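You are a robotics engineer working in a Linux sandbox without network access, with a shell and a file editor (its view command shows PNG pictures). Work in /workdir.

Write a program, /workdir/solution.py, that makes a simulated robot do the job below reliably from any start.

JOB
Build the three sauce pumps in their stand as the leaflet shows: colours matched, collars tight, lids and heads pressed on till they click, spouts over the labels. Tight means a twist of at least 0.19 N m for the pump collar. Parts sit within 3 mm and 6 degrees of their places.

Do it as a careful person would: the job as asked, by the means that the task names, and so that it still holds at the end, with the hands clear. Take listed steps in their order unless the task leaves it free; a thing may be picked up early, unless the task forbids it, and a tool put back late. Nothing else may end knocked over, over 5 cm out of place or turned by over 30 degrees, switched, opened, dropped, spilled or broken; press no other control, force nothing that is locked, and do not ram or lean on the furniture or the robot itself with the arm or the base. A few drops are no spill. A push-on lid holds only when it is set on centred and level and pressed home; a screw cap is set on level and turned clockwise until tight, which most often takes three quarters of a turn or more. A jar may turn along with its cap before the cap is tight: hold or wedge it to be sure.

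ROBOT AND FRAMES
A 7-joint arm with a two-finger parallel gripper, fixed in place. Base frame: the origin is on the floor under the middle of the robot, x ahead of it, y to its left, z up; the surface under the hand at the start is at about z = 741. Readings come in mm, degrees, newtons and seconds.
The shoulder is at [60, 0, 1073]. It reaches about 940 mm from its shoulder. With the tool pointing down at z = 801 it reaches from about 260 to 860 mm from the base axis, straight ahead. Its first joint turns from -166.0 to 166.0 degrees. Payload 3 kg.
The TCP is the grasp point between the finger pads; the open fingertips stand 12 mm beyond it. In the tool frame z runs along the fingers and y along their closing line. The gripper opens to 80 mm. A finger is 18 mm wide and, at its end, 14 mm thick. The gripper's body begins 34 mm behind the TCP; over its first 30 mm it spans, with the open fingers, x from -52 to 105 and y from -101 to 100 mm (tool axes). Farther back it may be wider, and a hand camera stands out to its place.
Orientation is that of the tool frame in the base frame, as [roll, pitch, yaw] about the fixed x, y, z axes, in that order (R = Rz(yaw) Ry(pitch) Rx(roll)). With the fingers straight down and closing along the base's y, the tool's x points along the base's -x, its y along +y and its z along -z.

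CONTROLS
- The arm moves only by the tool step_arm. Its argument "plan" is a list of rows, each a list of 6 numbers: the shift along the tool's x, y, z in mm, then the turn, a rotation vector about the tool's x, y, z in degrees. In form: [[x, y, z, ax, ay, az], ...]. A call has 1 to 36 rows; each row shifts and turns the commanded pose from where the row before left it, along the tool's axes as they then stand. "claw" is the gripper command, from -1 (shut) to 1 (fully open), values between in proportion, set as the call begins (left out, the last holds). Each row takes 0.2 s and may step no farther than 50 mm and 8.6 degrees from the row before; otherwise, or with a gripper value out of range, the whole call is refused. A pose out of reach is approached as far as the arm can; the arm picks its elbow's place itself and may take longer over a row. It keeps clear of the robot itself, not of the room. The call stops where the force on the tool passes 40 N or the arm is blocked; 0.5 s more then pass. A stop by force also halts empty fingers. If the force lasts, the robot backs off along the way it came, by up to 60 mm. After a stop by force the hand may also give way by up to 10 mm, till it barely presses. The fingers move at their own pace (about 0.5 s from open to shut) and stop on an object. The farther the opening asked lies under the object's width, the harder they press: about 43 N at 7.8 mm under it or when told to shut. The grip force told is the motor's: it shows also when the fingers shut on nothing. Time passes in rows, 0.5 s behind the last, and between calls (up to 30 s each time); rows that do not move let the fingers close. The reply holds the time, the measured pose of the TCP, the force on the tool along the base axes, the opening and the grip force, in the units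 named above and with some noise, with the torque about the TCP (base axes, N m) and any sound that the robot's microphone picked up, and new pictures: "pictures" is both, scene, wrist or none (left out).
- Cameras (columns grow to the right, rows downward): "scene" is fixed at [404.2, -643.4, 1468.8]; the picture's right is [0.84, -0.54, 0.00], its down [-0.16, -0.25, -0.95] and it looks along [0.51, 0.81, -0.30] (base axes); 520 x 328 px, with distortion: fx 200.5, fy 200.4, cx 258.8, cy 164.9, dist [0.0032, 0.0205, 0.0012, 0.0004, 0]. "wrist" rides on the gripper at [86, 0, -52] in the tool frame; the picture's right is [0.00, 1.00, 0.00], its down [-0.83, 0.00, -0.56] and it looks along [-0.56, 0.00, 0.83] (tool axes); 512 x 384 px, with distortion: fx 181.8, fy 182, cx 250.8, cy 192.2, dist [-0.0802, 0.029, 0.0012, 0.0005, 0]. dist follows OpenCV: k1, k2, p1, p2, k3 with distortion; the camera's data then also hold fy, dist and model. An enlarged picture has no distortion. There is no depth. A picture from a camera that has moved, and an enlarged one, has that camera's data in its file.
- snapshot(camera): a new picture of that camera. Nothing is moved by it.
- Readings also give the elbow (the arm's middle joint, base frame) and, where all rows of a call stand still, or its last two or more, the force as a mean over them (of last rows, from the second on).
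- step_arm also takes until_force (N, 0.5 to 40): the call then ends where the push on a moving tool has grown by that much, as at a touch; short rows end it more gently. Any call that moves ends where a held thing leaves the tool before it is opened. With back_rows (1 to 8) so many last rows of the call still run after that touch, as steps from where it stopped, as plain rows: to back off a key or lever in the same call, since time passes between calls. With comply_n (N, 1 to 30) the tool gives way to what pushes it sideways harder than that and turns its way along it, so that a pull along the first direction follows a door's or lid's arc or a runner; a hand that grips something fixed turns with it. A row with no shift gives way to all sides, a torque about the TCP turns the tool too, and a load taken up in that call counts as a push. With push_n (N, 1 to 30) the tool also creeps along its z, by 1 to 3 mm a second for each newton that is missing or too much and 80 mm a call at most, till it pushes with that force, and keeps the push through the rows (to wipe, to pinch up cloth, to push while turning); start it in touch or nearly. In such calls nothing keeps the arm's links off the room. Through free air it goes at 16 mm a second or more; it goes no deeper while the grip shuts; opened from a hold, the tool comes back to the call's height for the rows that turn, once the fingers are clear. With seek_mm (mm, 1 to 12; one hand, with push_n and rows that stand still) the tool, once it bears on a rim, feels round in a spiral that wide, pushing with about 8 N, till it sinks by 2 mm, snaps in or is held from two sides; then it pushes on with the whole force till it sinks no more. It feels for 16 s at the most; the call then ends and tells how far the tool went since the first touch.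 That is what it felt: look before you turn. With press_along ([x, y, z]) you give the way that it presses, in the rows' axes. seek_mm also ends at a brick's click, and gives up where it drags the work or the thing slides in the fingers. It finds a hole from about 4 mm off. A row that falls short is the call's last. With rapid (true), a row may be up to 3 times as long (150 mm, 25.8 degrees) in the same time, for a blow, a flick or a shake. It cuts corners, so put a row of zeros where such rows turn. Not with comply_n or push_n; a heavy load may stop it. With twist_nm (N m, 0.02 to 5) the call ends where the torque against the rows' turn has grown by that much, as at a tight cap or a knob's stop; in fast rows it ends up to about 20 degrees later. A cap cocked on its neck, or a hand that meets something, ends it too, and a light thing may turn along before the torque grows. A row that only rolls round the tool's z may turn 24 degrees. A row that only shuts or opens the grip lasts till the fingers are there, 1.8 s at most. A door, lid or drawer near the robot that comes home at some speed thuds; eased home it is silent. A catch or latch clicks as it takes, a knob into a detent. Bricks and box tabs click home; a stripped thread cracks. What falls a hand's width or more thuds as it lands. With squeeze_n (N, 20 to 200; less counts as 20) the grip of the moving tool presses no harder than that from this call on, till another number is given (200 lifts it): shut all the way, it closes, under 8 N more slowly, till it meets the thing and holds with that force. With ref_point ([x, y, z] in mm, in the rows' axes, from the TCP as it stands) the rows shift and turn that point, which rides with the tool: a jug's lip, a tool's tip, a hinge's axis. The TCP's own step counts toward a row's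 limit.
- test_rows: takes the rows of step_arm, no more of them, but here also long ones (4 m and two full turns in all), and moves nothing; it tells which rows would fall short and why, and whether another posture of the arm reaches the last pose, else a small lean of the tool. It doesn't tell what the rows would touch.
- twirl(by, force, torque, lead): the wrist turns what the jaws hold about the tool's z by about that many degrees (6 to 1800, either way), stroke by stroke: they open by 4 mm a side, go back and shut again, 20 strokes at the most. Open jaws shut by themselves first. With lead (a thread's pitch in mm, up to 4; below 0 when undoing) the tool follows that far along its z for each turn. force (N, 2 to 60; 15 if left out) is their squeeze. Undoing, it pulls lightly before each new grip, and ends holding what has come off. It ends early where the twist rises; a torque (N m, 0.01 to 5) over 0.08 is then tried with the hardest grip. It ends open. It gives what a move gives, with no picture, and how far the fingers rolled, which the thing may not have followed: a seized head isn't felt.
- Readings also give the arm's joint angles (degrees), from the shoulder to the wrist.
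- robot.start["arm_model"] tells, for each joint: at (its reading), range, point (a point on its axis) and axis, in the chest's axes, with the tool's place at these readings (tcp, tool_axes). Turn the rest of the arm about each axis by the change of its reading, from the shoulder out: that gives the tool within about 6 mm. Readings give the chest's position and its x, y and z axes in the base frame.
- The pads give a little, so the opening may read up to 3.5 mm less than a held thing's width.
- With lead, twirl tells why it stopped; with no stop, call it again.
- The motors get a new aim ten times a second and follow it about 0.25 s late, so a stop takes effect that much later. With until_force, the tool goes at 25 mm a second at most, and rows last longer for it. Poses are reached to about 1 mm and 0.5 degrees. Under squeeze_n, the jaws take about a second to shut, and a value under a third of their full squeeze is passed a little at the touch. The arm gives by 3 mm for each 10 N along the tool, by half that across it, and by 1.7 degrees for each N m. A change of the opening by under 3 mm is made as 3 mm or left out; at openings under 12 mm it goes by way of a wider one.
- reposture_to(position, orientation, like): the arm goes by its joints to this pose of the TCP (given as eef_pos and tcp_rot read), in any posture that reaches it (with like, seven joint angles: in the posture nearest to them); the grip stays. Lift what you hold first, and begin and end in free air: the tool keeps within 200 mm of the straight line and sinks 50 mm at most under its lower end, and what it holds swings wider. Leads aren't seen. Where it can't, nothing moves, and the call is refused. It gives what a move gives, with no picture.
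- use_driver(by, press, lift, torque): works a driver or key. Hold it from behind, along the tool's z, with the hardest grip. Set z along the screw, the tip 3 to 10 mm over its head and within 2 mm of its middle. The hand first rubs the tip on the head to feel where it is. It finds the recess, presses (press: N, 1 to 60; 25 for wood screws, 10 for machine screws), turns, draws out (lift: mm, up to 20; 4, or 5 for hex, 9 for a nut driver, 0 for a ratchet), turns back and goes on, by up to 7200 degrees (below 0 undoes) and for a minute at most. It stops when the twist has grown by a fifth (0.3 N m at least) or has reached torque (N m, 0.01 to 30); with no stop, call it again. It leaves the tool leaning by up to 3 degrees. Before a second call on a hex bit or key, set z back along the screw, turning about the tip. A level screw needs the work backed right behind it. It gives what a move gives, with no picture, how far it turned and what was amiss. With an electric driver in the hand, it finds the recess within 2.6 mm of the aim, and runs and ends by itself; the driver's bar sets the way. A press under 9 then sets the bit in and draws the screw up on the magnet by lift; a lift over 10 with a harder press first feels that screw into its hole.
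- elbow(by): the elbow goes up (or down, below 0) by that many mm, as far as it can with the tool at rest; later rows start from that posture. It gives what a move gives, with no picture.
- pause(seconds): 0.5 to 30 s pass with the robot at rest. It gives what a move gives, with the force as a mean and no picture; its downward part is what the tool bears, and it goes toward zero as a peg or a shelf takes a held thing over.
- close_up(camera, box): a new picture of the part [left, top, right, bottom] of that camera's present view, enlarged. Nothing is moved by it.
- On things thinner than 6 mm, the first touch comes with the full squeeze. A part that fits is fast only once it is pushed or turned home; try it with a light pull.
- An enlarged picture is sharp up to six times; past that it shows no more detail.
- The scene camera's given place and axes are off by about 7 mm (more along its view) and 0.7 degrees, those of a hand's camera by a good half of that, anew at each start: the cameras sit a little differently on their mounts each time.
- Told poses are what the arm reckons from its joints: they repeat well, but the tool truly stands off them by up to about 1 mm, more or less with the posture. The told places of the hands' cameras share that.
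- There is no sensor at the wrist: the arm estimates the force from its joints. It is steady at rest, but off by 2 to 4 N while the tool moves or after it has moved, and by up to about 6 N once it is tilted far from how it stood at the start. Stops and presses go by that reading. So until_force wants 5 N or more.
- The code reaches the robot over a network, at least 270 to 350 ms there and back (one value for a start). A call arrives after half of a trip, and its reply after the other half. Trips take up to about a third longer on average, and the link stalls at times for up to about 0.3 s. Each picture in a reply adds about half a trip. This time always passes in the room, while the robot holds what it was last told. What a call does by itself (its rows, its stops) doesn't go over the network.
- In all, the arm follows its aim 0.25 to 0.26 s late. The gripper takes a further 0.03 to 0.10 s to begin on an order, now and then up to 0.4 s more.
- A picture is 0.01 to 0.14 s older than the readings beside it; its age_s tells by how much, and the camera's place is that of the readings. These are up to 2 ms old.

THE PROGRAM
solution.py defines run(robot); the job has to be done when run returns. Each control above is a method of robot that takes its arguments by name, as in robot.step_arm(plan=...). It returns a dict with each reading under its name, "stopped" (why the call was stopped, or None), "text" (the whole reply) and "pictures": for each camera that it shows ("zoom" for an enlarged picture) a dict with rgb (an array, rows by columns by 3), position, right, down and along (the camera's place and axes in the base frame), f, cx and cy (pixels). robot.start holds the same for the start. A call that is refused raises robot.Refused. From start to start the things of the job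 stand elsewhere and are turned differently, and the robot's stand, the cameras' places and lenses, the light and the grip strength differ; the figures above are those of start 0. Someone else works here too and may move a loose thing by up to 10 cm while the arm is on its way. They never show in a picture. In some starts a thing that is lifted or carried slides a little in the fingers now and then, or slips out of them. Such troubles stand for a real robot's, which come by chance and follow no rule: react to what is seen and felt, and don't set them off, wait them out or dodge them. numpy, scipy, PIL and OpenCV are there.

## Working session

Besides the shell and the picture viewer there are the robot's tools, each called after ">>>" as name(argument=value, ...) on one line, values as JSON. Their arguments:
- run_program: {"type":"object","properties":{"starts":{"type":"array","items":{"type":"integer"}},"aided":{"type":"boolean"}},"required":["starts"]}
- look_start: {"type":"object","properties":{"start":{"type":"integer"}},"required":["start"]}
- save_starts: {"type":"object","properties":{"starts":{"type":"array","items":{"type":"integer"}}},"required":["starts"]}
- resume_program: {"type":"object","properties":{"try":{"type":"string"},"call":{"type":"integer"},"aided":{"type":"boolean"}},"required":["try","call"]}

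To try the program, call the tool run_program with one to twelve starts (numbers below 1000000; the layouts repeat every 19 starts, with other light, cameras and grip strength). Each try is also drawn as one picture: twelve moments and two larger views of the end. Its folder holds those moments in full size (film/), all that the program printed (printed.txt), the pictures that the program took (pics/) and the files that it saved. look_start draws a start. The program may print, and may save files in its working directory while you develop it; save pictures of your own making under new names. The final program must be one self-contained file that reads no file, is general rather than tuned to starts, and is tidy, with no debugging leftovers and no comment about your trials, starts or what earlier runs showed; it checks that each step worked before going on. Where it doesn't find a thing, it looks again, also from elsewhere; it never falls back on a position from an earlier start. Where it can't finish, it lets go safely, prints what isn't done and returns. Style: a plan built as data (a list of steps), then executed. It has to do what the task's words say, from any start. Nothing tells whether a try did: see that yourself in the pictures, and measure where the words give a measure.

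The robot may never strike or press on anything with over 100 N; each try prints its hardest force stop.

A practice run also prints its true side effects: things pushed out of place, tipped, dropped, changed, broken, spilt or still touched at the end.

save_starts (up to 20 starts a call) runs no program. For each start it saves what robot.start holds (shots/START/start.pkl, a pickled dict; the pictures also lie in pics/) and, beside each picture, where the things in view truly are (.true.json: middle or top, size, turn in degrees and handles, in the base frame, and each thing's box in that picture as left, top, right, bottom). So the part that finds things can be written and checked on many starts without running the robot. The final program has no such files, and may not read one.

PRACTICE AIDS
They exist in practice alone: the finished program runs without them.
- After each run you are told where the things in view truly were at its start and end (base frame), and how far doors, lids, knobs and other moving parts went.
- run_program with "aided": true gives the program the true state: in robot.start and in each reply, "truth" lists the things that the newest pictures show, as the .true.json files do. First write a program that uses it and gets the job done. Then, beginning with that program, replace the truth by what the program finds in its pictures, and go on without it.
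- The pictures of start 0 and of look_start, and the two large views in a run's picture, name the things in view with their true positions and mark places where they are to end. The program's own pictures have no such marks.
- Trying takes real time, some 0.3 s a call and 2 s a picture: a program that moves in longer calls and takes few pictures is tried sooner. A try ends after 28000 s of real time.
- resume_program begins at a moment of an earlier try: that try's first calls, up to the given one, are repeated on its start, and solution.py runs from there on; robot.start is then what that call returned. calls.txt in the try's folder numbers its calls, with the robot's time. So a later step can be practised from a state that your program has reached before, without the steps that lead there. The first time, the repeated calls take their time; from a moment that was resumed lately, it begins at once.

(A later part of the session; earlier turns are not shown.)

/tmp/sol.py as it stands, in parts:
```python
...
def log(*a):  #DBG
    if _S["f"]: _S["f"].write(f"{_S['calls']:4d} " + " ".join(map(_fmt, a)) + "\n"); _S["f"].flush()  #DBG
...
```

>>> run_program(starts=[2,6,13,17,0,4], aided=true)

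```text
start 2: the program ran to its end; ended at 1261 s after 700 calls; force stops 0; side effects: none; picture: runs/024_start2/film.png
truly, at the start (base frame, mm): sauce stand middle [503.0, 525.0, 761.0], turned -53.0 degrees; tomato jar middle [126.0, 789.0, 785.0], turned 130.0 degrees; pump barrel middle [96.0, 421.0, 794.0], turned -29.0 degrees; pump plunger middle [441.0, 194.0, 790.0], turned -50.0 degrees; mustard jar middle [4.0, 678.0, 785.0], turned -47.0 degrees; pump barrel middle [181.0, 381.0, 794.0], turned -48.0 degrees; pump plunger middle [480.0, 148.0, 790.0], turned -50.0 degrees; barbecue jar middle [273.0, 763.0, 785.0], turned -116.0 degrees; pump barrel middle [102.0, 663.0, 794.0], turned -174.0 degrees; pump plunger middle [518.0, 103.0, 790.0], turned -50.0 degrees; tomato jar lid middle [556.0, 230.0, 750.0], turned -45.0 degrees; pump collar middle [317.0, 512.0, 750.0], turned -138.0 degrees; tomato pump head middle [286.0, 368.0, 749.0], turned 130.0 degrees; mustard jar lid middle [344.0, 253.0, 750.0], turned 124.0 degrees; pump collar middle [262.0, 629.0, 750.0], turned 7.0 degrees; mustard pump head middle [477.0, 305.0, 749.0], turned 163.0 degrees
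truly, at the end (base frame, mm): sauce stand middle [504.0, 525.0, 761.0], turned -53.0 degrees; tomato jar middle [438.0, 613.0, 791.0], turned -166.0 degrees; pump barrel middle [505.0, 525.0, 810.0], turned -67.0 degrees; pump plunger middle [441.0, 194.0, 790.0], turned -50.0 degrees; mustard jar middle [505.0, 525.0, 791.0], turned -100.0 degrees; pump barrel middle [379.0, 499.0, 750.0], turned 131.0 degrees; barbecue jar middle [569.0, 437.0, 791.0], turned -155.0 degrees; pump plunger middle [438.0, 613.0, 856.0], turned 73.0 degrees; tomato jar lid middle [438.0, 613.0, 845.0], turned 94.0 degrees; pump collar middle [317.0, 512.0, 750.0], turned -138.0 degrees; tomato pump head middle [419.0, 599.0, 903.0], turned -53.0 degrees; mustard jar lid middle [505.0, 525.0, 845.0], turned 147.0 degrees; pump collar middle [438.0, 613.0, 858.0], turned 89.0 degrees; mustard pump head middle [477.0, 305.0, 749.0], turned 163.0 degrees; barbecue jar lid middle [569.0, 437.0, 845.0], turned -43.0 degrees; barbecue pump head middle [376.0, 424.0, 749.0], turned 21.0 degrees

start 6: the program ran to its end; ended at 1065 s after 621 calls; force stops 0; side effects: none; picture: runs/024_start6/film.png
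truly, at the start (base frame, mm): sauce stand middle [384.0, 508.0, 773.0], turned -48.0 degrees; tomato jar middle [101.0, 801.0, 797.0], turned 29.0 degrees; pump barrel middle [278.0, 353.0, 806.0], turned -178.0 degrees; pump plunger middle [342.0, 261.0, 802.0], turned -63.0 degrees; mustard jar middle [135.0, 658.0, 797.0], turned 179.0 degrees; pump barrel middle [379.0, 761.0, 806.0], turned -67.0 degrees; pump plunger middle [369.0, 207.0, 802.0], turned -63.0 degrees; barbecue jar middle [257.0, 792.0, 797.0], turned -20.0 degrees; pump barrel middle [32.0, 512.0, 806.0], turned 167.0 degrees; pump plunger middle [396.0, 154.0, 802.0], turned -63.0 degrees; tomato jar lid middle [493.0, 249.0, 762.0], turned 136.0 degrees; pump collar middle [524.0, 572.0, 762.0], turned 119.0 degrees; tomato pump head middle [207.0, 467.0, 760.0], turned 148.0 degrees; mustard jar lid middle [597.0, 367.0, 762.0], turned 128.0 degrees; pump collar middle [325.0, 405.0, 762.0], turned -67.0 degrees; mustard pump head middle [208.0, 383.0, 760.0], turned -38.0 degrees
truly, at the end (base frame, mm): sauce stand middle [384.0, 508.0, 773.0], turned -48.0 degrees; tomato jar middle [138.0, 871.0, 797.0], turned 29.0 degrees; pump barrel middle [278.0, 353.0, 806.0], turned -178.0 degrees; pump plunger middle [342.0, 261.0, 802.0], turned -63.0 degrees; mustard jar middle [385.0, 509.0, 803.0], turned -109.0 degrees; pump plunger middle [385.0, 508.0, 868.0], turned 96.0 degrees; barbecue jar middle [458.0, 428.0, 803.0], turned 75.0 degrees; tomato jar lid middle [493.0, 249.0, 762.0], turned 136.0 degrees; pump collar middle [524.0, 572.0, 762.0], turned 119.0 degrees; tomato pump head middle [207.0, 467.0, 760.0], turned 148.0 degrees; mustard jar lid middle [385.0, 509.0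, 857.0], turned -19.0 degrees; pump collar middle [458.0, 428.0, 870.0], turned 16.0 degrees; mustard pump head middle [367.0, 493.0, 915.0], turned -48.0 degrees; barbecue jar lid middle [458.0, 428.0, 857.0], turned 172.0 degrees; pump collar middle [385.0, 509.0, 870.0], turned 116.0 degrees; barbecue pump head middle [440.0, 412.0, 915.0], turned -48.0 degrees

start 13: the program ran to its end; ended at 1203 s after 686 calls; force stops 0; side effects: none; picture: runs/024_start13/film.png
truly, at the start (base frame, mm): sauce stand middle [516.0, 563.0, 757.0], turned 125.0 degrees; tomato jar middle [106.0, 733.0, 781.0], turned -39.0 degrees; pump barrel middle [295.0, 580.0, 790.0], turned 66.0 degrees; pump plunger middle [482.0, 219.0, 786.0], turned -50.0 degrees; mustard jar middle [224.0, 648.0, 781.0], turned -54.0 degrees; pump barrel middle [343.0, 543.0, 790.0], turned -12.0 degrees; pump plunger middle [521.0, 173.0, 786.0], turned -50.0 degrees; barbecue jar middle [346.0, 766.0, 781.0], turned -107.0 degrees; pump barrel middle [87.0, 519.0, 790.0], turned 173.0 degrees; pump plunger middle [560.0, 128.0, 786.0], turned -50.0 degrees; tomato jar lid middle [650.0, 84.0, 746.0], turned 132.0 degrees; pump collar middle [386.0, 314.0, 746.0], turned 68.0 degrees; tomato pump head middle [505.0, 342.0, 744.0], turned 39.0 degrees; mustard jar lid middle [697.0, 357.0, 746.0], turned 87.0 degrees; pump collar middle [384.0, 458.0, 746.0], turned 161.0 degrees; mustard pump head middle [773.0, 181.0, 744.0], turned -6.0 degrees
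truly, at the end (base frame, mm): sauce stand middle [516.0, 563.0, 757.0], turned 125.0 degrees; tomato jar middle [579.0, 475.0, 787.0], turned 106.0 degrees; pump barrel middle [295.0, 580.0, 790.0], turned 66.0 degrees; pump plunger middle [453.0, 654.0, 852.0], turned 177.0 degrees; pump plunger middle [521.0, 173.0, 786.0], turned -50.0 degrees; barbecue jar middle [453.0, 654.0, 787.0], turned 86.0 degrees; pump plunger middle [579.0, 475.0, 852.0], turned 151.0 degrees; tomato jar lid middle [579.0, 475.0, 841.0], turned -9.0 degrees; pump collar middle [579.0, 475.0, 854.0], turned -78.0 degrees; tomato pump head middle [598.0, 488.0, 899.0], turned 125.0 degrees; mustard jar lid middle [697.0, 357.0, 746.0], turned 87.0 degrees; pump collar middle [453.0, 654.0, 854.0], turned -60.0 degrees; mustard pump head middle [773.0, 181.0, 744.0], turned -6.0 degrees; barbecue jar lid middle [453.0, 654.0, 841.0], turned -177.0 degrees; pump collar middle [448.0, 402.0, 746.0], turned -19.0 degrees; barbecue pump head middle [472.0, 668.0, 899.0], turned 125.0 degrees

start 17: the program ran to its end; ended at 749 s after 419 calls; force stops 0; side effects: none; picture: runs/024_start17/film.png
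truly, at the start (base frame, mm): sauce stand middle [203.0, 593.0, 761.0], turned -40.0 degrees; tomato jar middle [-138.0, 788.0, 785.0], turned 32.0 degrees; pump barrel middle [-20.0, 658.0, 794.0], turned 42.0 degrees; pump plunger middle [220.0, 307.0, 790.0], turned -39.0 degrees; mustard jar middle [-10.0, 764.0, 785.0], turned -41.0 degrees; pump barrel middle [18.0, 484.0, 794.0], turned 114.0 degrees; pump plunger middle [267.0, 269.0, 790.0], turned -39.0 degrees; barbecue jar middle [73.0, 858.0, 785.0], turned 161.0 degrees; pump barrel middle [273.0, 391.0, 794.0], turned 150.0 degrees; pump plunger middle [313.0, 231.0, 790.0], turned -39.0 degrees; tomato jar lid middle [383.0, 342.0, 750.0], turned -37.0 degrees; pump collar middle [84.0, 394.0, 750.0], turned 23.0 degrees; tomato pump head middle [91.0, 532.0, 748.0], turned 135.0 degrees; mustard jar lid middle [540.0, 554.0, 750.0], turned 74.0 degrees; pump collar middle [370.0, 453.0, 750.0], turned -133.0 degrees; mustard pump head middle [134.0, 284.0, 748.0], turned 36.0 degrees
truly, at the end (base frame, mm): sauce stand middle [204.0, 593.0, 761.0], turned -40.0 degrees; tomato jar middle [119.0, 665.0, 791.0], turned -167.0 degrees; pump barrel middle [119.0, 665.0, 810.0], turned -147.0 degrees; pump plunger middle [119.0, 665.0, 856.0], turned 106.0 degrees; mustard jar middle [88.0, 783.0, 775.0], turned -89.0 degrees; pump barrel middle [18.0, 484.0, 794.0], turned 114.0 degrees; pump plunger middle [267.0, 269.0, 790.0], turned -39.0 degrees; barbecue jar middle [73.0, 859.0, 785.0], turned 161.0 degrees; pump barrel middle [273.0, 391.0, 794.0], turned 150.0 degrees; pump plunger middle [313.0, 231.0, 790.0], turned -39.0 degrees; tomato jar lid middle [119.0, 665.0, 845.0], turned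 -174.0 degrees; pump collar middle [119.0, 665.0, 858.0], turned 176.0 degrees; tomato pump head middle [104.0, 647.0, 903.0], turned -40.0 degrees; mustard jar lid middle [540.0, 554.0, 750.0], turned 74.0 degrees; pump collar middle [370.0, 453.0, 750.0], turned -133.0 degrees; mustard pump head middle [134.0, 284.0, 748.0], turned 36.0 degrees

start 0: the program ran to its end; ended at 1179 s after 723 calls; force stops 0; side effects: none; picture: runs/024_start0/film.png
truly, at the start (base frame, mm): sauce stand middle [507.0, 514.0, 764.0], turned -50.0 degrees; tomato jar middle [84.0, 757.0, 788.0], turned 56.0 degrees; pump barrel middle [54.0, 562.0, 797.0], turned 150.0 degrees; pump plunger middle [392.0, 244.0, 793.0], turned -37.0 degrees; mustard jar middle [314.0, 806.0, 788.0], turned 168.0 degrees; pump barrel middle [174.0, 633.0, 797.0], turned 91.0 degrees; pump plunger middle [440.0, 208.0, 793.0], turned -37.0 degrees; barbecue jar middle [229.0, 702.0, 788.0], turned -146.0 degrees; pump barrel middle [216.0, 369.0, 797.0], turned 142.0 degrees; pump plunger middle [489.0, 172.0, 793.0], turned -37.0 degrees; tomato jar lid middle [658.0, 62.0, 753.0], turned 112.0 degrees; pump collar middle [343.0, 688.0, 753.0], turned -16.0 degrees; tomato pump head middle [498.0, 323.0, 752.0], turned -58.0 degrees; mustard jar lid middle [639.0, 216.0, 753.0], turned 149.0 degrees; pump collar middle [374.0, 444.0, 753.0], turned 47.0 degrees; mustard pump head middle [731.0, 293.0, 752.0], turned 92.0 degrees
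truly, at the end (base frame, mm): sauce stand middle [507.0, 515.0, 764.0], turned -50.0 degrees; tomato jar middle [436.0, 598.0, 794.0], turned -174.0 degrees; pump barrel middle [54.0, 562.0, 797.0], turned 150.0 degrees; pump plunger middle [578.0, 431.0, 859.0], turned 161.0 degrees; mustard jar middle [314.0, 806.0, 788.0], turned 168.0 degrees; pump plunger middle [440.0, 208.0, 793.0], turned -37.0 degrees; barbecue jar middle [578.0, 432.0, 794.0], turned 170.0 degrees; pump plunger middle [435.0, 598.0, 859.0], turned 157.0 degrees; tomato jar lid middle [436.0, 598.0, 848.0], turned -29.0 degrees; pump collar middle [343.0, 688.0, 753.0], turned -16.0 degrees; tomato pump head middle [417.0, 583.0, 907.0], turned -50.0 degrees; mustard jar lid middle [639.0, 216.0, 753.0], turned 149.0 degrees; pump collar middle [578.0, 432.0, 861.0], turned 71.0 degrees; mustard pump head middle [731.0, 293.0, 752.0], turned 92.0 degrees; barbecue jar lid middle [578.0, 432.0, 848.0], turned 59.0 degrees; pump collar middle [436.0, 598.0, 861.0], turned 71.0 degrees

start 4: the program ran to its end; ended at 847 s after 551 calls; force stops 0; side effects: none; picture: runs/024_start4/film.png
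truly, at the start (base frame, mm): sauce stand middle [340.0, 483.0, 768.0], turned -44.0 degrees; tomato jar middle [10.0, 686.0, 792.0], turned 101.0 degrees; pump barrel middle [157.0, 486.0, 802.0], turned 126.0 degrees; pump plunger middle [339.0, 209.0, 797.0], turned -50.0 degrees; mustard jar middle [103.0, 584.0, 792.0], turned 75.0 degrees; pump barrel middle [3.0, 441.0, 802.0], turned 106.0 degrees; pump plunger middle [378.0, 163.0, 797.0], turned -50.0 degrees; barbecue jar middle [157.0, 840.0, 792.0], turned 127.0 degrees; pump barrel middle [203.0, 403.0, 802.0], turned -159.0 degrees; pump plunger middle [416.0, 117.0, 797.0], turned -50.0 degrees; tomato jar lid middle [460.0, 230.0, 757.0], turned -48.0 degrees; pump collar middle [483.0, 544.0, 757.0], turned -112.0 degrees; tomato pump head middle [423.0, 574.0, 756.0], turned 137.0 degrees; mustard jar lid middle [561.0, 308.0, 757.0], turned -51.0 degrees; pump collar middle [362.0, 316.0, 757.0], turned 136.0 degrees; mustard pump head middle [548.0, 116.0, 756.0], turned 119.0 degrees
truly, at the end (base frame, mm): sauce stand middle [340.0, 483.0, 768.0], turned -44.0 degrees; tomato jar middle [260.0, 561.0, 798.0], turned -120.0 degrees; pump barrel middle [157.0, 486.0, 802.0], turned 126.0 degrees; pump plunger middle [339.0, 209.0, 797.0], turned -50.0 degrees; mustard jar middle [340.0, 485.0, 798.0], turned -108.0 degrees; barbecue jar middle [157.0, 840.0, 792.0], turned 127.0 degrees; pump plunger middle [261.0, 561.0, 863.0], turned 170.0 degrees; tomato jar lid middle [260.0, 561.0, 852.0], turned -27.0 degrees; pump collar middle [260.0, 561.0, 865.0], turned 80.0 degrees; tomato pump head middle [245.0, 544.0, 911.0], turned -44.0 degrees; mustard jar lid middle [340.0, 485.0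, 852.0], turned 169.0 degrees; pump collar middle [362.0, 316.0, 757.0], turned 136.0 degrees; mustard pump head middle [323.0, 468.0, 910.0], turned -44.0 degrees; barbecue jar lid middle [653.0, 241.0, 757.0], turned 147.0 degrees; pump collar middle [340.0, 485.0, 865.0], turned -3.0 degrees; barbecue pump head middle [180.0, 712.0, 756.0], turned -161.0 degrees
```

```bash
cd /workdir; cat > dev/rep.sh <<'E'
# summary of the setbacks in a run
for d in /workdir/runs/$1_*; do echo "== $(basename $d) $(tail -1 $d/log.txt)"; awk '/STEP/{s=$3" "$4" "$5} (/PRINT|doubt|touch at/&&!/Not done|PRINT Setback: the held/)||(/   >/&&!/snap|thud|force on the tool|elbow/){$1=""; print "  [" s "]" $0}' $d/log.txt | cut -c1-${2:-130} | uniq -c | head -${3:-12}; done
E
sh dev/rep.sh 024; grep PRINT /tmp/fk15/log.txt | head -2; grep -h " spout" runs/024_*/log.txt | tr '\n' ';'; grep -h " twist" runs/024_*/log.txt | awk 'NF>15||/stopped/{printf "%s ", $NF}'
```

```text
== 024_start0  723 END real 1310.40 cpu 140.29
      1   [install tomato jar] doubt barbecue jar [228.7 703.3 740.1] [228.7 703.3 740.1] 0.04
      1   [install barbecue jar] doubt barbecue jar [228.7 703.3 740.1] [228.7 703.3 740.1] 0.36
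      1   [install barbecue jar] doubt collar [272.0 564.1 740.1] [272.0 564.1 740.1] 0.22
      1   [install barbecue jar] PRINT FAULT drop barbecue jar 1 [241.0 644.2 805.9]
      1   [install barbecue jar] PRINT Setback: the barbecue jar needs a new grip
     10   [install mustard jar] PRINT Setback: there is no room to grip the mustard jar
      1   [install barbecue lid] PRINT FAULT drop barbecue lid 2 [780.2 124.6 840.5]
      1   [install barrel tomato] doubt collar [272.0 564.1 740.1] [272.0 564.1 740.1] 0.00
      1   [install barrel barbecue] doubt collar [272.0 564.1 740.1] [272.0 564.1 740.1] 0.09
      1   [install plunger tomato] PRINT FAULT drop plunger 1 [488.4 171.8 813.0]
      1   [install plunger barbecue] doubt plunger [392.5 243.5 745.6] [392.5 243.5 745.6] 0.19
      1   [install collar tomato] doubt collar [272.0 564.1 740.1] [272.0 564.1 740.1] 0.31
== 024_start13  686 END real 1371.44 cpu 199.84
      1   [install mustard jar] PRINT FAULT drop mustard jar 1 [224.5 648.4 797.9]
      9   [install mustard jar] PRINT Setback: there is no room to grip the mustard jar
      1   [install tomato lid] PRINT FAULT drop tomato lid 1 [649.9 83.8 798.1]
      1   [install barrel tomato] PRINT FAULT drop barrel 0 [87.3 518.9 765.1]
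      1   [install plunger tomato] PRINT FAULT drop plunger 1 [558.1 127.0 805.0]
      1   [install collar tomato] PRINT FAULT drop collar 2 [386.1 313.1 837.8]
      1   [install collar tomato] PRINT Setback: the collar needs a new grip
== 024_start17  419 END real 863.32 cpu 209.84
      1   [install mustard jar] PRINT FAULT drop mustard jar 1 [-6.3 764.9 803.7]
      4   [install mustard jar] PRINT Setback: there is no room to grip the mustard jar
      5   [install barbecue jar] PRINT Setback: there is no room to grip the barbecue jar
      5   [install mustard jar] PRINT Setback: there is no room to grip the mustard jar
      5   [install barbecue jar] PRINT Setback: there is no room to grip the barbecue jar
      1   [install plunger tomato] PRINT FAULT drop plunger 2 [221.7 307.6 844.3]
      1   [install tomato head] PRINT FAULT drop tomato head 0 [75.3 516.1 768.4]
== 024_start2  700 END real 1430.71 cpu 248.65
      1   [install mustard jar] PRINT FAULT drop mustard jar 0 [3.2 678.8 770.2]
      1   [install barbecue lid] PRINT FAULT drop barbecue lid 4 [678.1 353.8 871.6]
      1   [install barrel barbecue] PRINT FAULT drop barrel 7 [318.3 438.7 881.2]
      9   [install barrel barbecue] PRINT Setback: there is no room to grip the barrel
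      1   [install plunger mustard] PRINT FAULT drop plunger 2 [480.7 148.7 870.1]
      9   [install plunger mustard] PRINT Setback: the plunger is nowhere to be seen
== 024_start4  551 END real 989.56 cpu 54.51
      1   [install tomato jar] doubt mustard jar [103.3 584.1 745.2] [103.3 584.1 745.2] 0.34
      1   [install mustard jar] PRINT FAULT drop mustard jar 0 [102.9 584.2 777.2]
     10   [install barbecue jar] PRINT Setback: there is no room to grip the barbecue jar
      1   [install tomato lid] doubt plunger [378.1 162.7 750.7] [378.1 162.7 750.7] 0.21
      1   [install tomato lid] doubt plunger [339.9 209.0 750.7] [339.9 209.0 750.7] 0.18
      1   [install tomato lid] PRINT FAULT drop tomato lid 0 [459.3 229.5 777.3]
      1   [install tomato lid] doubt plunger [339.9 209.0 750.7] [339.9 209.0 750.7] 0.18
      1   [install barrel mustard] PRINT FAULT drop barrel 0 [1.9 439.8 777.0]
      1   [install collar tomato] PRINT FAULT drop collar 2 [483.3 543.1 851.0]
      1   [install mustard head] PRINT FAULT drop mustard head 2 [528.2 104.1 857.1]
== 024_start6  621 END real 1281.65 cpu 158.64
      1   [install tomato jar] doubt tomato jar [100.9 801.5 749.7] [138.7 871.7 749.7] 0.96
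      5   [install tomato jar] PRINT Setback: there is no room to grip the tomato jar
      1   [install mustard jar] PRINT FAULT drop mustard jar 1 [137.3 658.7 815.4]
      4   [install mustard jar] PRINT Setback: there is no room to grip the mustard jar
      5   [install tomato jar] PRINT Setback: there is no room to grip the tomato jar
      1   [install mustard jar] PRINT Setback: the mustard jar needs a new grip
      1   [install plunger mustard] PRINT FAULT drop plunger 0 [368.9 206.6 787.5]
      1   [install plunger barbecue] doubt plunger [396.6 153.5 755.2] [396.6 153.5 755.2] 0.24
      1   [install collar mustard] PRINT FAULT drop collar 2 [404.8 319.0 855.7]
      1   [install barbecue head] PRINT FAULT drop barbecue head 2 [450.6 654.9 856.0]
      1   [install barbecue head] PRINT Setback: the barbecue head needs a new grip
  37 PRINT Setback: there is no room to grip the tomato jar
  41 PRINT Setback: there is no room to grip the tomato jar
 709 spout 0.94 14.75; 719 spout 0.91 0.24; 722 spout 0.90 0.75; 670 spout 0.94 14.04; 682 spout 0.95 -0.14; 685 spout 0.93 -0.29; 407 spout 0.91 14.84; 418 spout 0.96 0.09; 688 spout 0.92 14.03; 699 spout 0.93 0.52; 526 spout 0.94 14.18; 536 spout 0.96 0.08; 539 spout 0.93 -9.15; 550 spout 0.94 -0.51; 607 spout 0.94 -10.30; 617 spout 0.95 -0.12; 620 spout 0.93 -0.26;0.38 0.42 0.41 0.29 0.39 0.25 0.36 0.44 0.36 0.32 0.25 0.37 
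```

```bash
cd /workdir/dev && wc -l src/*.py && cat src/10_base.py src/60_plan.py
```

```text
   78 src/10_base.py
  214 src/20_shapes.py
  170 src/30_view.py
  291 src/40_search.py
  201 src/50_arm.py
  282 src/60_plan.py
  231 src/70_scout.py
  340 src/80_build.py
   48 src/95_dbg.py
   20 src/96_fault.py
 1875 total
"""Builds the three sauce pumps in their stand.

Every part is a turned shape whose outline is fitted to the wrist camera's pictures: on the
table before it is gripped, in the hand before it is put in, and in its seat afterwards.
Lengths are in mm, angles in degrees; a pose is a 4 x 4 matrix in the base frame.
"""
import copy
import itertools
from collections import deque, namedtuple

import cv2
import numpy as np
from scipy.spatial import cKDTree
from scipy.spatial.transform import Rotation

SAUCES = ("tomato", "mustard", "barbecue")
UP = np.array([0.0, 0.0, 1.0])
TABLE_ABOUT = 741.0


# ---------------------------------------------------------------- poses

def pose(shift=(0, 0, 0), turn=(0, 0, 0)):
    """The pose with this origin, turned by this rotation vector."""
    matrix = np.eye(4)
    matrix[:3, :3] = cv2.Rodrigues(np.radians(np.array(turn, float)))[0]
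    matrix[:3, 3] = shift
    return matrix


def inverse(matrix):
    return np.linalg.inv(matrix)


def apply(matrix, points):
    return np.asarray(points) @ matrix[:3, :3].T + matrix[:3, 3]


def turn_of(matrix):
    return Rotation.from_matrix(matrix[:3, :3]).as_rotvec(degrees=True)


def length(vectors):
    return np.linalg.norm(vectors, axis=-1)


def unit(vectors):
    return vectors / np.maximum(length(vectors), 1e-9)[..., None]


def bearing(vector):
    return np.degrees(np.arctan2(vector[1], vector[0]))


def heading(angle):
    return np.array([np.cos(np.radians(angle)), np.sin(np.radians(angle)), 0.0])


def wrap(angle):
    return (angle + 180) % 360 - 180


def tilt_of(matrix):
    return np.degrees(np.arccos(np.clip(matrix[2, 2], -1, 1)))


def raised(matrix, height):
    return pose(height * UP) @ matrix


def turned_about(point, turn):
    return pose(point, turn) @ pose(-np.asarray(point))


def lattice(*axes):
    return np.stack(np.meshgrid(*axes, indexing="ij"), -1).reshape(-1, len(axes)).astype(float)


# ---------------------------------------------------------------- finding room

# For each kind of part: its width at the grip, the fingers' opening round it and the grip's height above
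# its foot; the height of its foot above the table when it is held over the pump for a look, when it comes
# to the narrowest passage and when it is in; how far above its seat it may stop; what it goes onto.
Spec = namedtuple("Spec", "width opening grip hover narrows seat slack onto")
SPECS = {
    "jar": Spec(4, 28, 82, 72, 47, 6, 4, "stand"),
    "lid": Spec(31, 48, 23.5, 129, 101, 95, 3.7, "jar"),
    "barrel": Spec(31, 48, 111, 138, 67, 16, 12, "lid"),
    "plunger": Spec(12, 28, 75, 147, 129, 72, 6, "barrel"),
    "collar": Spec(41, 56, 21, 201, 134, 108, 10, "plunger"),
    "head": Spec(29, 44, 15, 192, 165.5, 155, 9, "plunger"),
}
KINDS = list(SPECS)
FALLEN_JAR = SPECS["jar"]._replace(width=75, opening=80, grip=87)

# A grasp lists, in the part's frame, the tool's poses and the part's own pose after them.
# One that costs under EASY is upright and roomy.
Grasp = namedtuple("Grasp", "cost way swept")
EASY = 10.5


def spec_to_pick(part):
    """A standing jar is taken by its wall, a fallen one across its body."""
    return FALLEN_JAR if part.kind == "jar" and part.fallen() else SPECS[part.kind]


def seat_turns(part):
    """The turns about its axis with which a part may sit in its seat."""
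    return [pose(turn=angle * UP) for angle in range(0, 360, 360 if part.kind == "head" else 15)]


def lowest(tool, gap, points=np.zeros((0, 3))):
    """The height of the lowest point of the hand and of these points in it."""
    return min(tool[2, 3] + (hand_boxes(gap) * tool[2, :3]).min(1).sum(1).min(),
               apply(tool, points)[:, 2].min(initial=np.inf))


def spacing(part, at, obstacles):
    """The distance of a part in this pose from the nearest of these points."""
    return cKDTree(apply(at, part.points)).query(obstacles, distance_upper_bound=40)[0].min(initial=40)


def steep(tool):
    """Whether the hand points down steeply enough to work."""
    return tilt_of(tool) > 131


def resting(part, turn):
    """The pose of a part that is turned so and touches the table, its middle over the origin."""
    points = apply(pose(turn=turn), part.points)
    return pose((*-points.mean(0)[:2], -points[:, 2].min()), turn)


def squared(part, tool, at):
    """The pose that a part standing so takes once the pads have closed on it."""
    grip = inverse(tool) @ at
    grip = pose(turn=leaning(grip[:3, 2], grip[:3, 2] * [1, 0, 1])) @ grip
    grip[1, 3] = np.sign(grip[1, 3]) * 34.6 * (spec_to_pick(part) is SPECS["jar"])
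    return tool @ grip


def past_spout(head, tool, yaw):
    """Holds of a head with the tool so. A spout that is in a finger's way is first swept aside by it,
    the finger high enough not to get under it."""
    spout = wrap(bearing(-head.pose[:, 1]) - yaw)
    if not 37 < abs(spout) < 143:
        yield 6 * (abs(spout) > 162) + 2 * (20 < abs(spout) < 150), [tool], head.pose
        return
    for side, swept in () if head.fallen() else ((1, 30), (-1, 150)):
        slope, slant = side / np.tan(np.radians(abs(spout))), np.sin(np.radians(abs(spout)))
        start = min(22 * slope, 37 * slope) - 4.2 / slant - 12.5
        lean = side * tool[:3, 2] @ heading(yaw)
        way = [pose(side * shift * heading(yaw) + 6 * (lean > 0.35) * UP) @ tool for shift in (start - 8 * abs(lean), 21)]
        yield 12 + 30 * max(0, lean), way + [tool], head.pose @ pose(turn=(np.sign(spout) * swept - spout) * UP)


class Planner:
    """Chooses grasps and ways that keep the hand clear of everything else; it puts nothing down at the
    shunned places, where the hand met something unseen."""

    def __init__(self, arm, scene):
        self.arm, self.scene, self.shunned = arm, scene, []

    def ceiling(self):
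        """A height above everything that stands on the table."""
        tops = [part.shell()[:, 2].max() for part in self.scene.others(self.arm.held, self.scene.leaflet)]
        return max([self.scene.table + 120, *tops]) + 14

    def clearance(self, tools, gap, obstacles):
        """The least distance of the hand and the arm's wrist from these points at these poses, up to 25."""
        room, boxes = 25.0, hand_boxes(gap)
        for tool in tools:
            back = inverse(tool)
            local, inward = apply(back, obstacles), heading(bearing(apply(back, self.arm.shoulder)))
            wrist = local[local[:, 2] < -130] - 88 * inward + 207 * UP
            wrist = np.maximum(np.hypot(wrist @ inward, wrist[:, 2]) - 52,
                               np.abs(wrist @ [-inward[1], inward[0], 0] - 36) - 94)
            local = local[(np.abs(local - [25, 0, -130]) < [110, 130, 170]).all(1)]
            room = min(wrist.min(initial=room), box_distance(boxes[:, 0], boxes[:, 1], local[:, None]).min(initial=room))
        return room

    def seat(self, kind, sauce):
        """Where a part of this kind belongs in this sauce's pump."""
        return self.scene.stand.pose @ pose((RING_PITCH * (SAUCES.index(sauce) - 1), 0, SPECS[kind].seat))

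    def sits(self, part, sauce):
        """Whether a part stands in its seat, level and low enough."""
        offset = (part.pose - self.seat(part.kind, sauce))[:3, 3]
        return length(offset[:2]) < 8 and offset[2] < (10 if part.kind == "collar" else 2.5) and tilt_of(part.pose) < 5

    def attitudes(self, part):
        """Attitudes of the hand that close it across a part's axis, as (cost, yaw, pitch, roll), cheapest first."""
        away, axis = bearing(part.centre() - self.arm.shoulder), part.pose[:3, 2]
        wrist, pitch, roll = lattice(range(-100, 191, 10), range(-48, 49, 6), range(-42, 43, 6)).T
        yaw = away + wrist + part.fallen() * ((bearing(axis) - away + 5) % 10 - 5)
        local = Rotation.from_euler("ZYX", np.c_[yaw, -pitch, roll], degrees=True).apply(axis, inverse=True)
        skew, slant = np.abs(np.degrees([np.arcsin(local[:, 1].clip(-1, 1)), np.arctan2(local[:, 0], local[:, 2])]))
        lean = np.abs(pitch) + np.abs(roll)
        cost = np.abs(wrist) / 40 + lean + 5 * (lean > 0) + 0.7 * skew
        jar = part.kind == "jar"
        usable = (skew < (4 if jar else 12.5)) & (slant < (136 if part.fallen() else 4 if jar else 43))
        return sorted(np.c_[cost, yaw, pitch, roll][usable].tolist())

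    def holds(self, part):
        """Ways to take a part, cheapest first: (cost, extra cost, the tool's poses, the part's pose by then)."""
        spec, axis, back = spec_to_pick(part), part.pose[:3, 2], inverse(part.pose)
        tips = lattice([-9, 9], [-spec.opening / 2 - 14, spec.opening / 2 + 14], [12])
        for cost, yaw, pitch, roll in self.attitudes(part):
            tool = aimed(apply(part.pose, spec.grip * UP), yaw, pitch, roll)
            if spec is SPECS["jar"]:
                yield from ((cost, 0, [tool @ pose((0, side, 0))], part.pose) for side in (-36, 36))
                continue
            floor = {"lid": 11.5, "barrel": 99}.get(part.kind, 2)
            tool = pose(axis * max(0, floor - apply(back @ tool, tips)[:, 2].min())) @ tool
            tool = raised(tool, max(0, self.scene.table + 1.5 - apply(tool, tips)[:, 2].min()))
            if part.fallen():
                in_palm = max(0, -32 - apply(inverse(tool), part.shell())[:, 2].min())
                if in_palm > 8:
                    continue
                tool = tool @ pose(-in_palm * UP)
            for hold in past_spout(part, tool, yaw) if part.kind == "head" else [(0, [tool], part.pose)]:
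                yield cost, *hold

    def outlook(self, part, stage):
        """The things round a part once so many kinds of parts are in the stand."""
        kinds = KINDS[:stage]
        things = [thing for thing in self.scene.others(part) if thing.kind not in kinds or thing.pump]
        return things + [Thing(kind, sauce, self.seat(kind, sauce)) for kind in kinds for sauce in SAUCES
                         if not self.scene.fitted(kind, sauce)]

    def grasp(self, part, seat=None, limit=np.inf, stage=0, least_room=4.0):
        """The cheapest grasp of a part under a limit, or None; with a seat, one that can put it in there."""
        obstacles = self.scene.cloud(self.outlook(part, stage), part.centre(), 360)
        opening, best = spec_to_pick(part).opening, None
        for cost, extra, way, swept in self.holds(part):
            if cost >= limit:
                break
            if not self.arm.reaches(way[0]) or lowest(way[-1], opening) < self.scene.table + 0.5:
                continue
            cost += extra + 0.5 * max(0, *(232 - self.arm.stretch(raised(way[0], lift)) for lift in (0, 50, 100)))
            needed = max(least_room, 20 - np.sqrt(10 * max(0, limit - cost)))
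            if cost >= limit or self.clearance(way, opening, obstacles[::19]) < needed:
                continue
            end = squared(part, way[-1], swept)
            offset = inverse(end) @ way[-1]
            if seat is not None and not (steep(offset) and any(self.arm.reaches(raised(seat @ turn @ offset, 30))
                                                               for turn in seat_turns(part))):
                continue
            above = [raised(way[-1], 50), way[0] @ pose(-50 * UP), self.vantage(way[0])]
            room, stays = self.clearance(way + above, opening, obstacles), shift_between(part.pose, end, part) < 6
            if room >= needed and all(map(self.arm.reaches, way)) and (stays or spacing(part, end, obstacles) > 4):
                limit = cost + 0.1 * max(0, 20 - room) ** 2
                best = Grasp(limit, [inverse(part.pose) @ tool for tool in way], inverse(part.pose) @ swept)
                self.room = room  #DBG
        return best

    def best_grasp(self, part, seat):
        """A good grasp that can put the part in; else a fair one to move it; else any at all, however narrow."""
        return (self.grasp(part, seat, 50 + 30 * part.fallen()) or self.grasp(part, limit=70)
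                or self.grasp(part, least_room=0.5))

    def trouble(self, part, stage, direct=True):
        """The cost of gripping a part at a stage: so as to put it in directly, or in any way."""
        seat = self.seat(part.kind, part.sauce or SAUCES[1]) if direct else None
        grasp = part.pose is not None and self.grasp(part, seat, 80, stage)
        return grasp.cost if grasp else 200 - stage

    def gain_by_waiting(self, part):
        """How much easier a part is to grip once the others of its kind are in the stand."""
        turn = KINDS.index(part.kind)
        return self.trouble(part, turn) - self.trouble(part, turn + 1)

    def stage_to_move(self, part):
        """The stage before which a part is best set aside, if the pumps would hem it in; else None."""
        turn = KINDS.index(part.kind)
        in_turn = self.trouble(part, turn)
        if in_turn < 20 or part.kind not in ("collar", "head"):
            return None
        cost, stage = min((self.trouble(part, stage, False) - stage, stage) for stage in range(turn + 1))
        return stage if cost < in_turn - 20 else None

    def spots(self, part, grip):
        """Poses in which a part held like this can be let go on the table, each with the pose that it then takes:
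        upright ones first, then those on its side."""
        scene, gap, hinge = self.scene, self.arm.loose_gap(), unit(grip[1, :3] * [1, 1, 0])
        places = scene.whole_table(25).reshape(-1, 3)
        distance = length((places - self.arm.shoulder)[:, :2])
        places = places[scene.on_table(places, 60) & (distance > 380) & (distance < 740)]
        taken = np.vstack([scene.cloud(scene.others(part), scene.stand.centre(), 2000), *self.shunned])
        room = cKDTree(taken[:, :2]).query(places[:, :2])[0]
        scores = (room > 50) * (np.minimum(room, 130) - 0.03 * length(places - scene.stand.centre()))
        for tilt, place in itertools.product((0, 90, -90, 106, -106, 78, -78), places[peaks(places, scores, 50, 20)]):
            obstacles = scene.cloud(scene.others(part), place, 360)
            held, rest = (resting(part, angle * hinge) for angle in (tilt, 90 * np.sign(tilt)))
            frames = [pose(place, angle * UP) for angle in range(0, 360, 20)]
            for frame in sorted(frames, key=lambda frame: abs(self.arm.polar(frame @ held @ inverse(grip))[3])):
                tools = [raised(frame @ held @ inverse(grip), height) for height in (0, 60, 120)]
                if (steep(tools[0]) and lowest(tools[0], gap) > scene.table - 5 and all(map(self.arm.reaches, tools))
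                        and spacing(part, frame @ rest, obstacles) > 15
                        and self.clearance(tools, gap, obstacles) > 12):
                    yield frame @ held, frame @ rest

    def free_spot(self, part, grip, seat):
        """The first of the spots from which the part can be put in with ease, else the very first."""
        held, first = part.pose, None
        for spot in itertools.islice(self.spots(part, grip), 150):
            first, part.pose = first or spot, spot[1]
            limit = EASY + 50 * part.fallen()
            easy = self.grasp(part, seat, limit) and self.grasp(part, seat, limit, len(KINDS))
            part.pose = held
            if easy:
                return spot
        if not first:
            raise Setback(f"there is no room to put the {part} down")
        return first

    def vantage(self, tool):
        """The pose from which the hand comes in to this one, above everything."""
        rise = max(40.0, self.ceiling() - lowest(tool, 60))
        return self.arm.within_reach(tool @ pose(rise / min(tool[2, 2], -0.6) * UP))

    def deliveries(self, part, grip, seat, turns=None):
        """The turns of the seat with which a part that is held like this can be put in, the best first."""
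        obstacles = self.scene.cloud([thing for thing in self.scene.others(part)
                                      if not thing.pump or length((thing.pose - seat)[:2, 3]) > 15], seat[:3, 3], 400)
        spec, options = SPECS[part.kind], []
        for turn in turns or seat_turns(part):
            tools = [raised(seat @ turn @ inverse(grip), height) for height in (0, spec.hover - spec.seat)]
            if steep(tools[0]) and all(map(self.arm.reaches, tools)):
                room, wrist = self.clearance(tools, self.arm.loose_gap(), obstacles), self.arm.polar(tools[0])[3]
                cost = 0.1 * max(0, 20 - room) ** 2 + abs(wrist) / 28 + abs(wrist - self.arm.polar(self.arm.aim)[3]) / 40
                options += [(cost, turn)] * bool(room > 2)
        return [turn for _, turn in sorted(options, key=lambda option: option[0])]

    def route(self, goal):
        """Poses that lead to the goal: straight up, round the base above everything, and straight down."""
        arm, held, ceiling = self.arm, self.arm.held, self.ceiling()
        load = apply(arm.grip, held.points[::3]) if held else np.zeros((0, 3))
        start, end = arm.polar(arm.aim), arm.polar(goal)
        board = self.scene.leaflet
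        obstacles = np.zeros((0, 3)) if board.pose is None else apply(board.pose, board.points[::5])
        count = int(max(length((goal - arm.aim)[:3, 3]) / 42, abs((end - start)[[1, 3]].sum()) / 7.5,
                        length(turn_of(inverse(arm.aim) @ goal)) / 7.5)) + 1
        routes = []
        for inward in (0, 60, 120, 200):
            poses = []
            for share in np.linspace(0, 1, count + 1 + inward // 30):
                place = start + share * (end - start)
                place[0] -= min(inward * abs(np.sin(np.pi * share)) ** 0.5, max(0, place[0] - 400))
                tool = arm.from_polar(*place)
                poses.append(arm.within_reach(raised(tool, max(0, ceiling - lowest(tool, arm.gap, load)))))
            room = self.clearance(poses, arm.gap, obstacles)
            if held:
                room = min(room, *(spacing(held, tool @ arm.grip, obstacles) for tool in poses))
            routes.append((room - inward / 100, poses + [goal]))
            if room > 20:
                break
        return max(routes, key=lambda entry: entry[0])[1]
```

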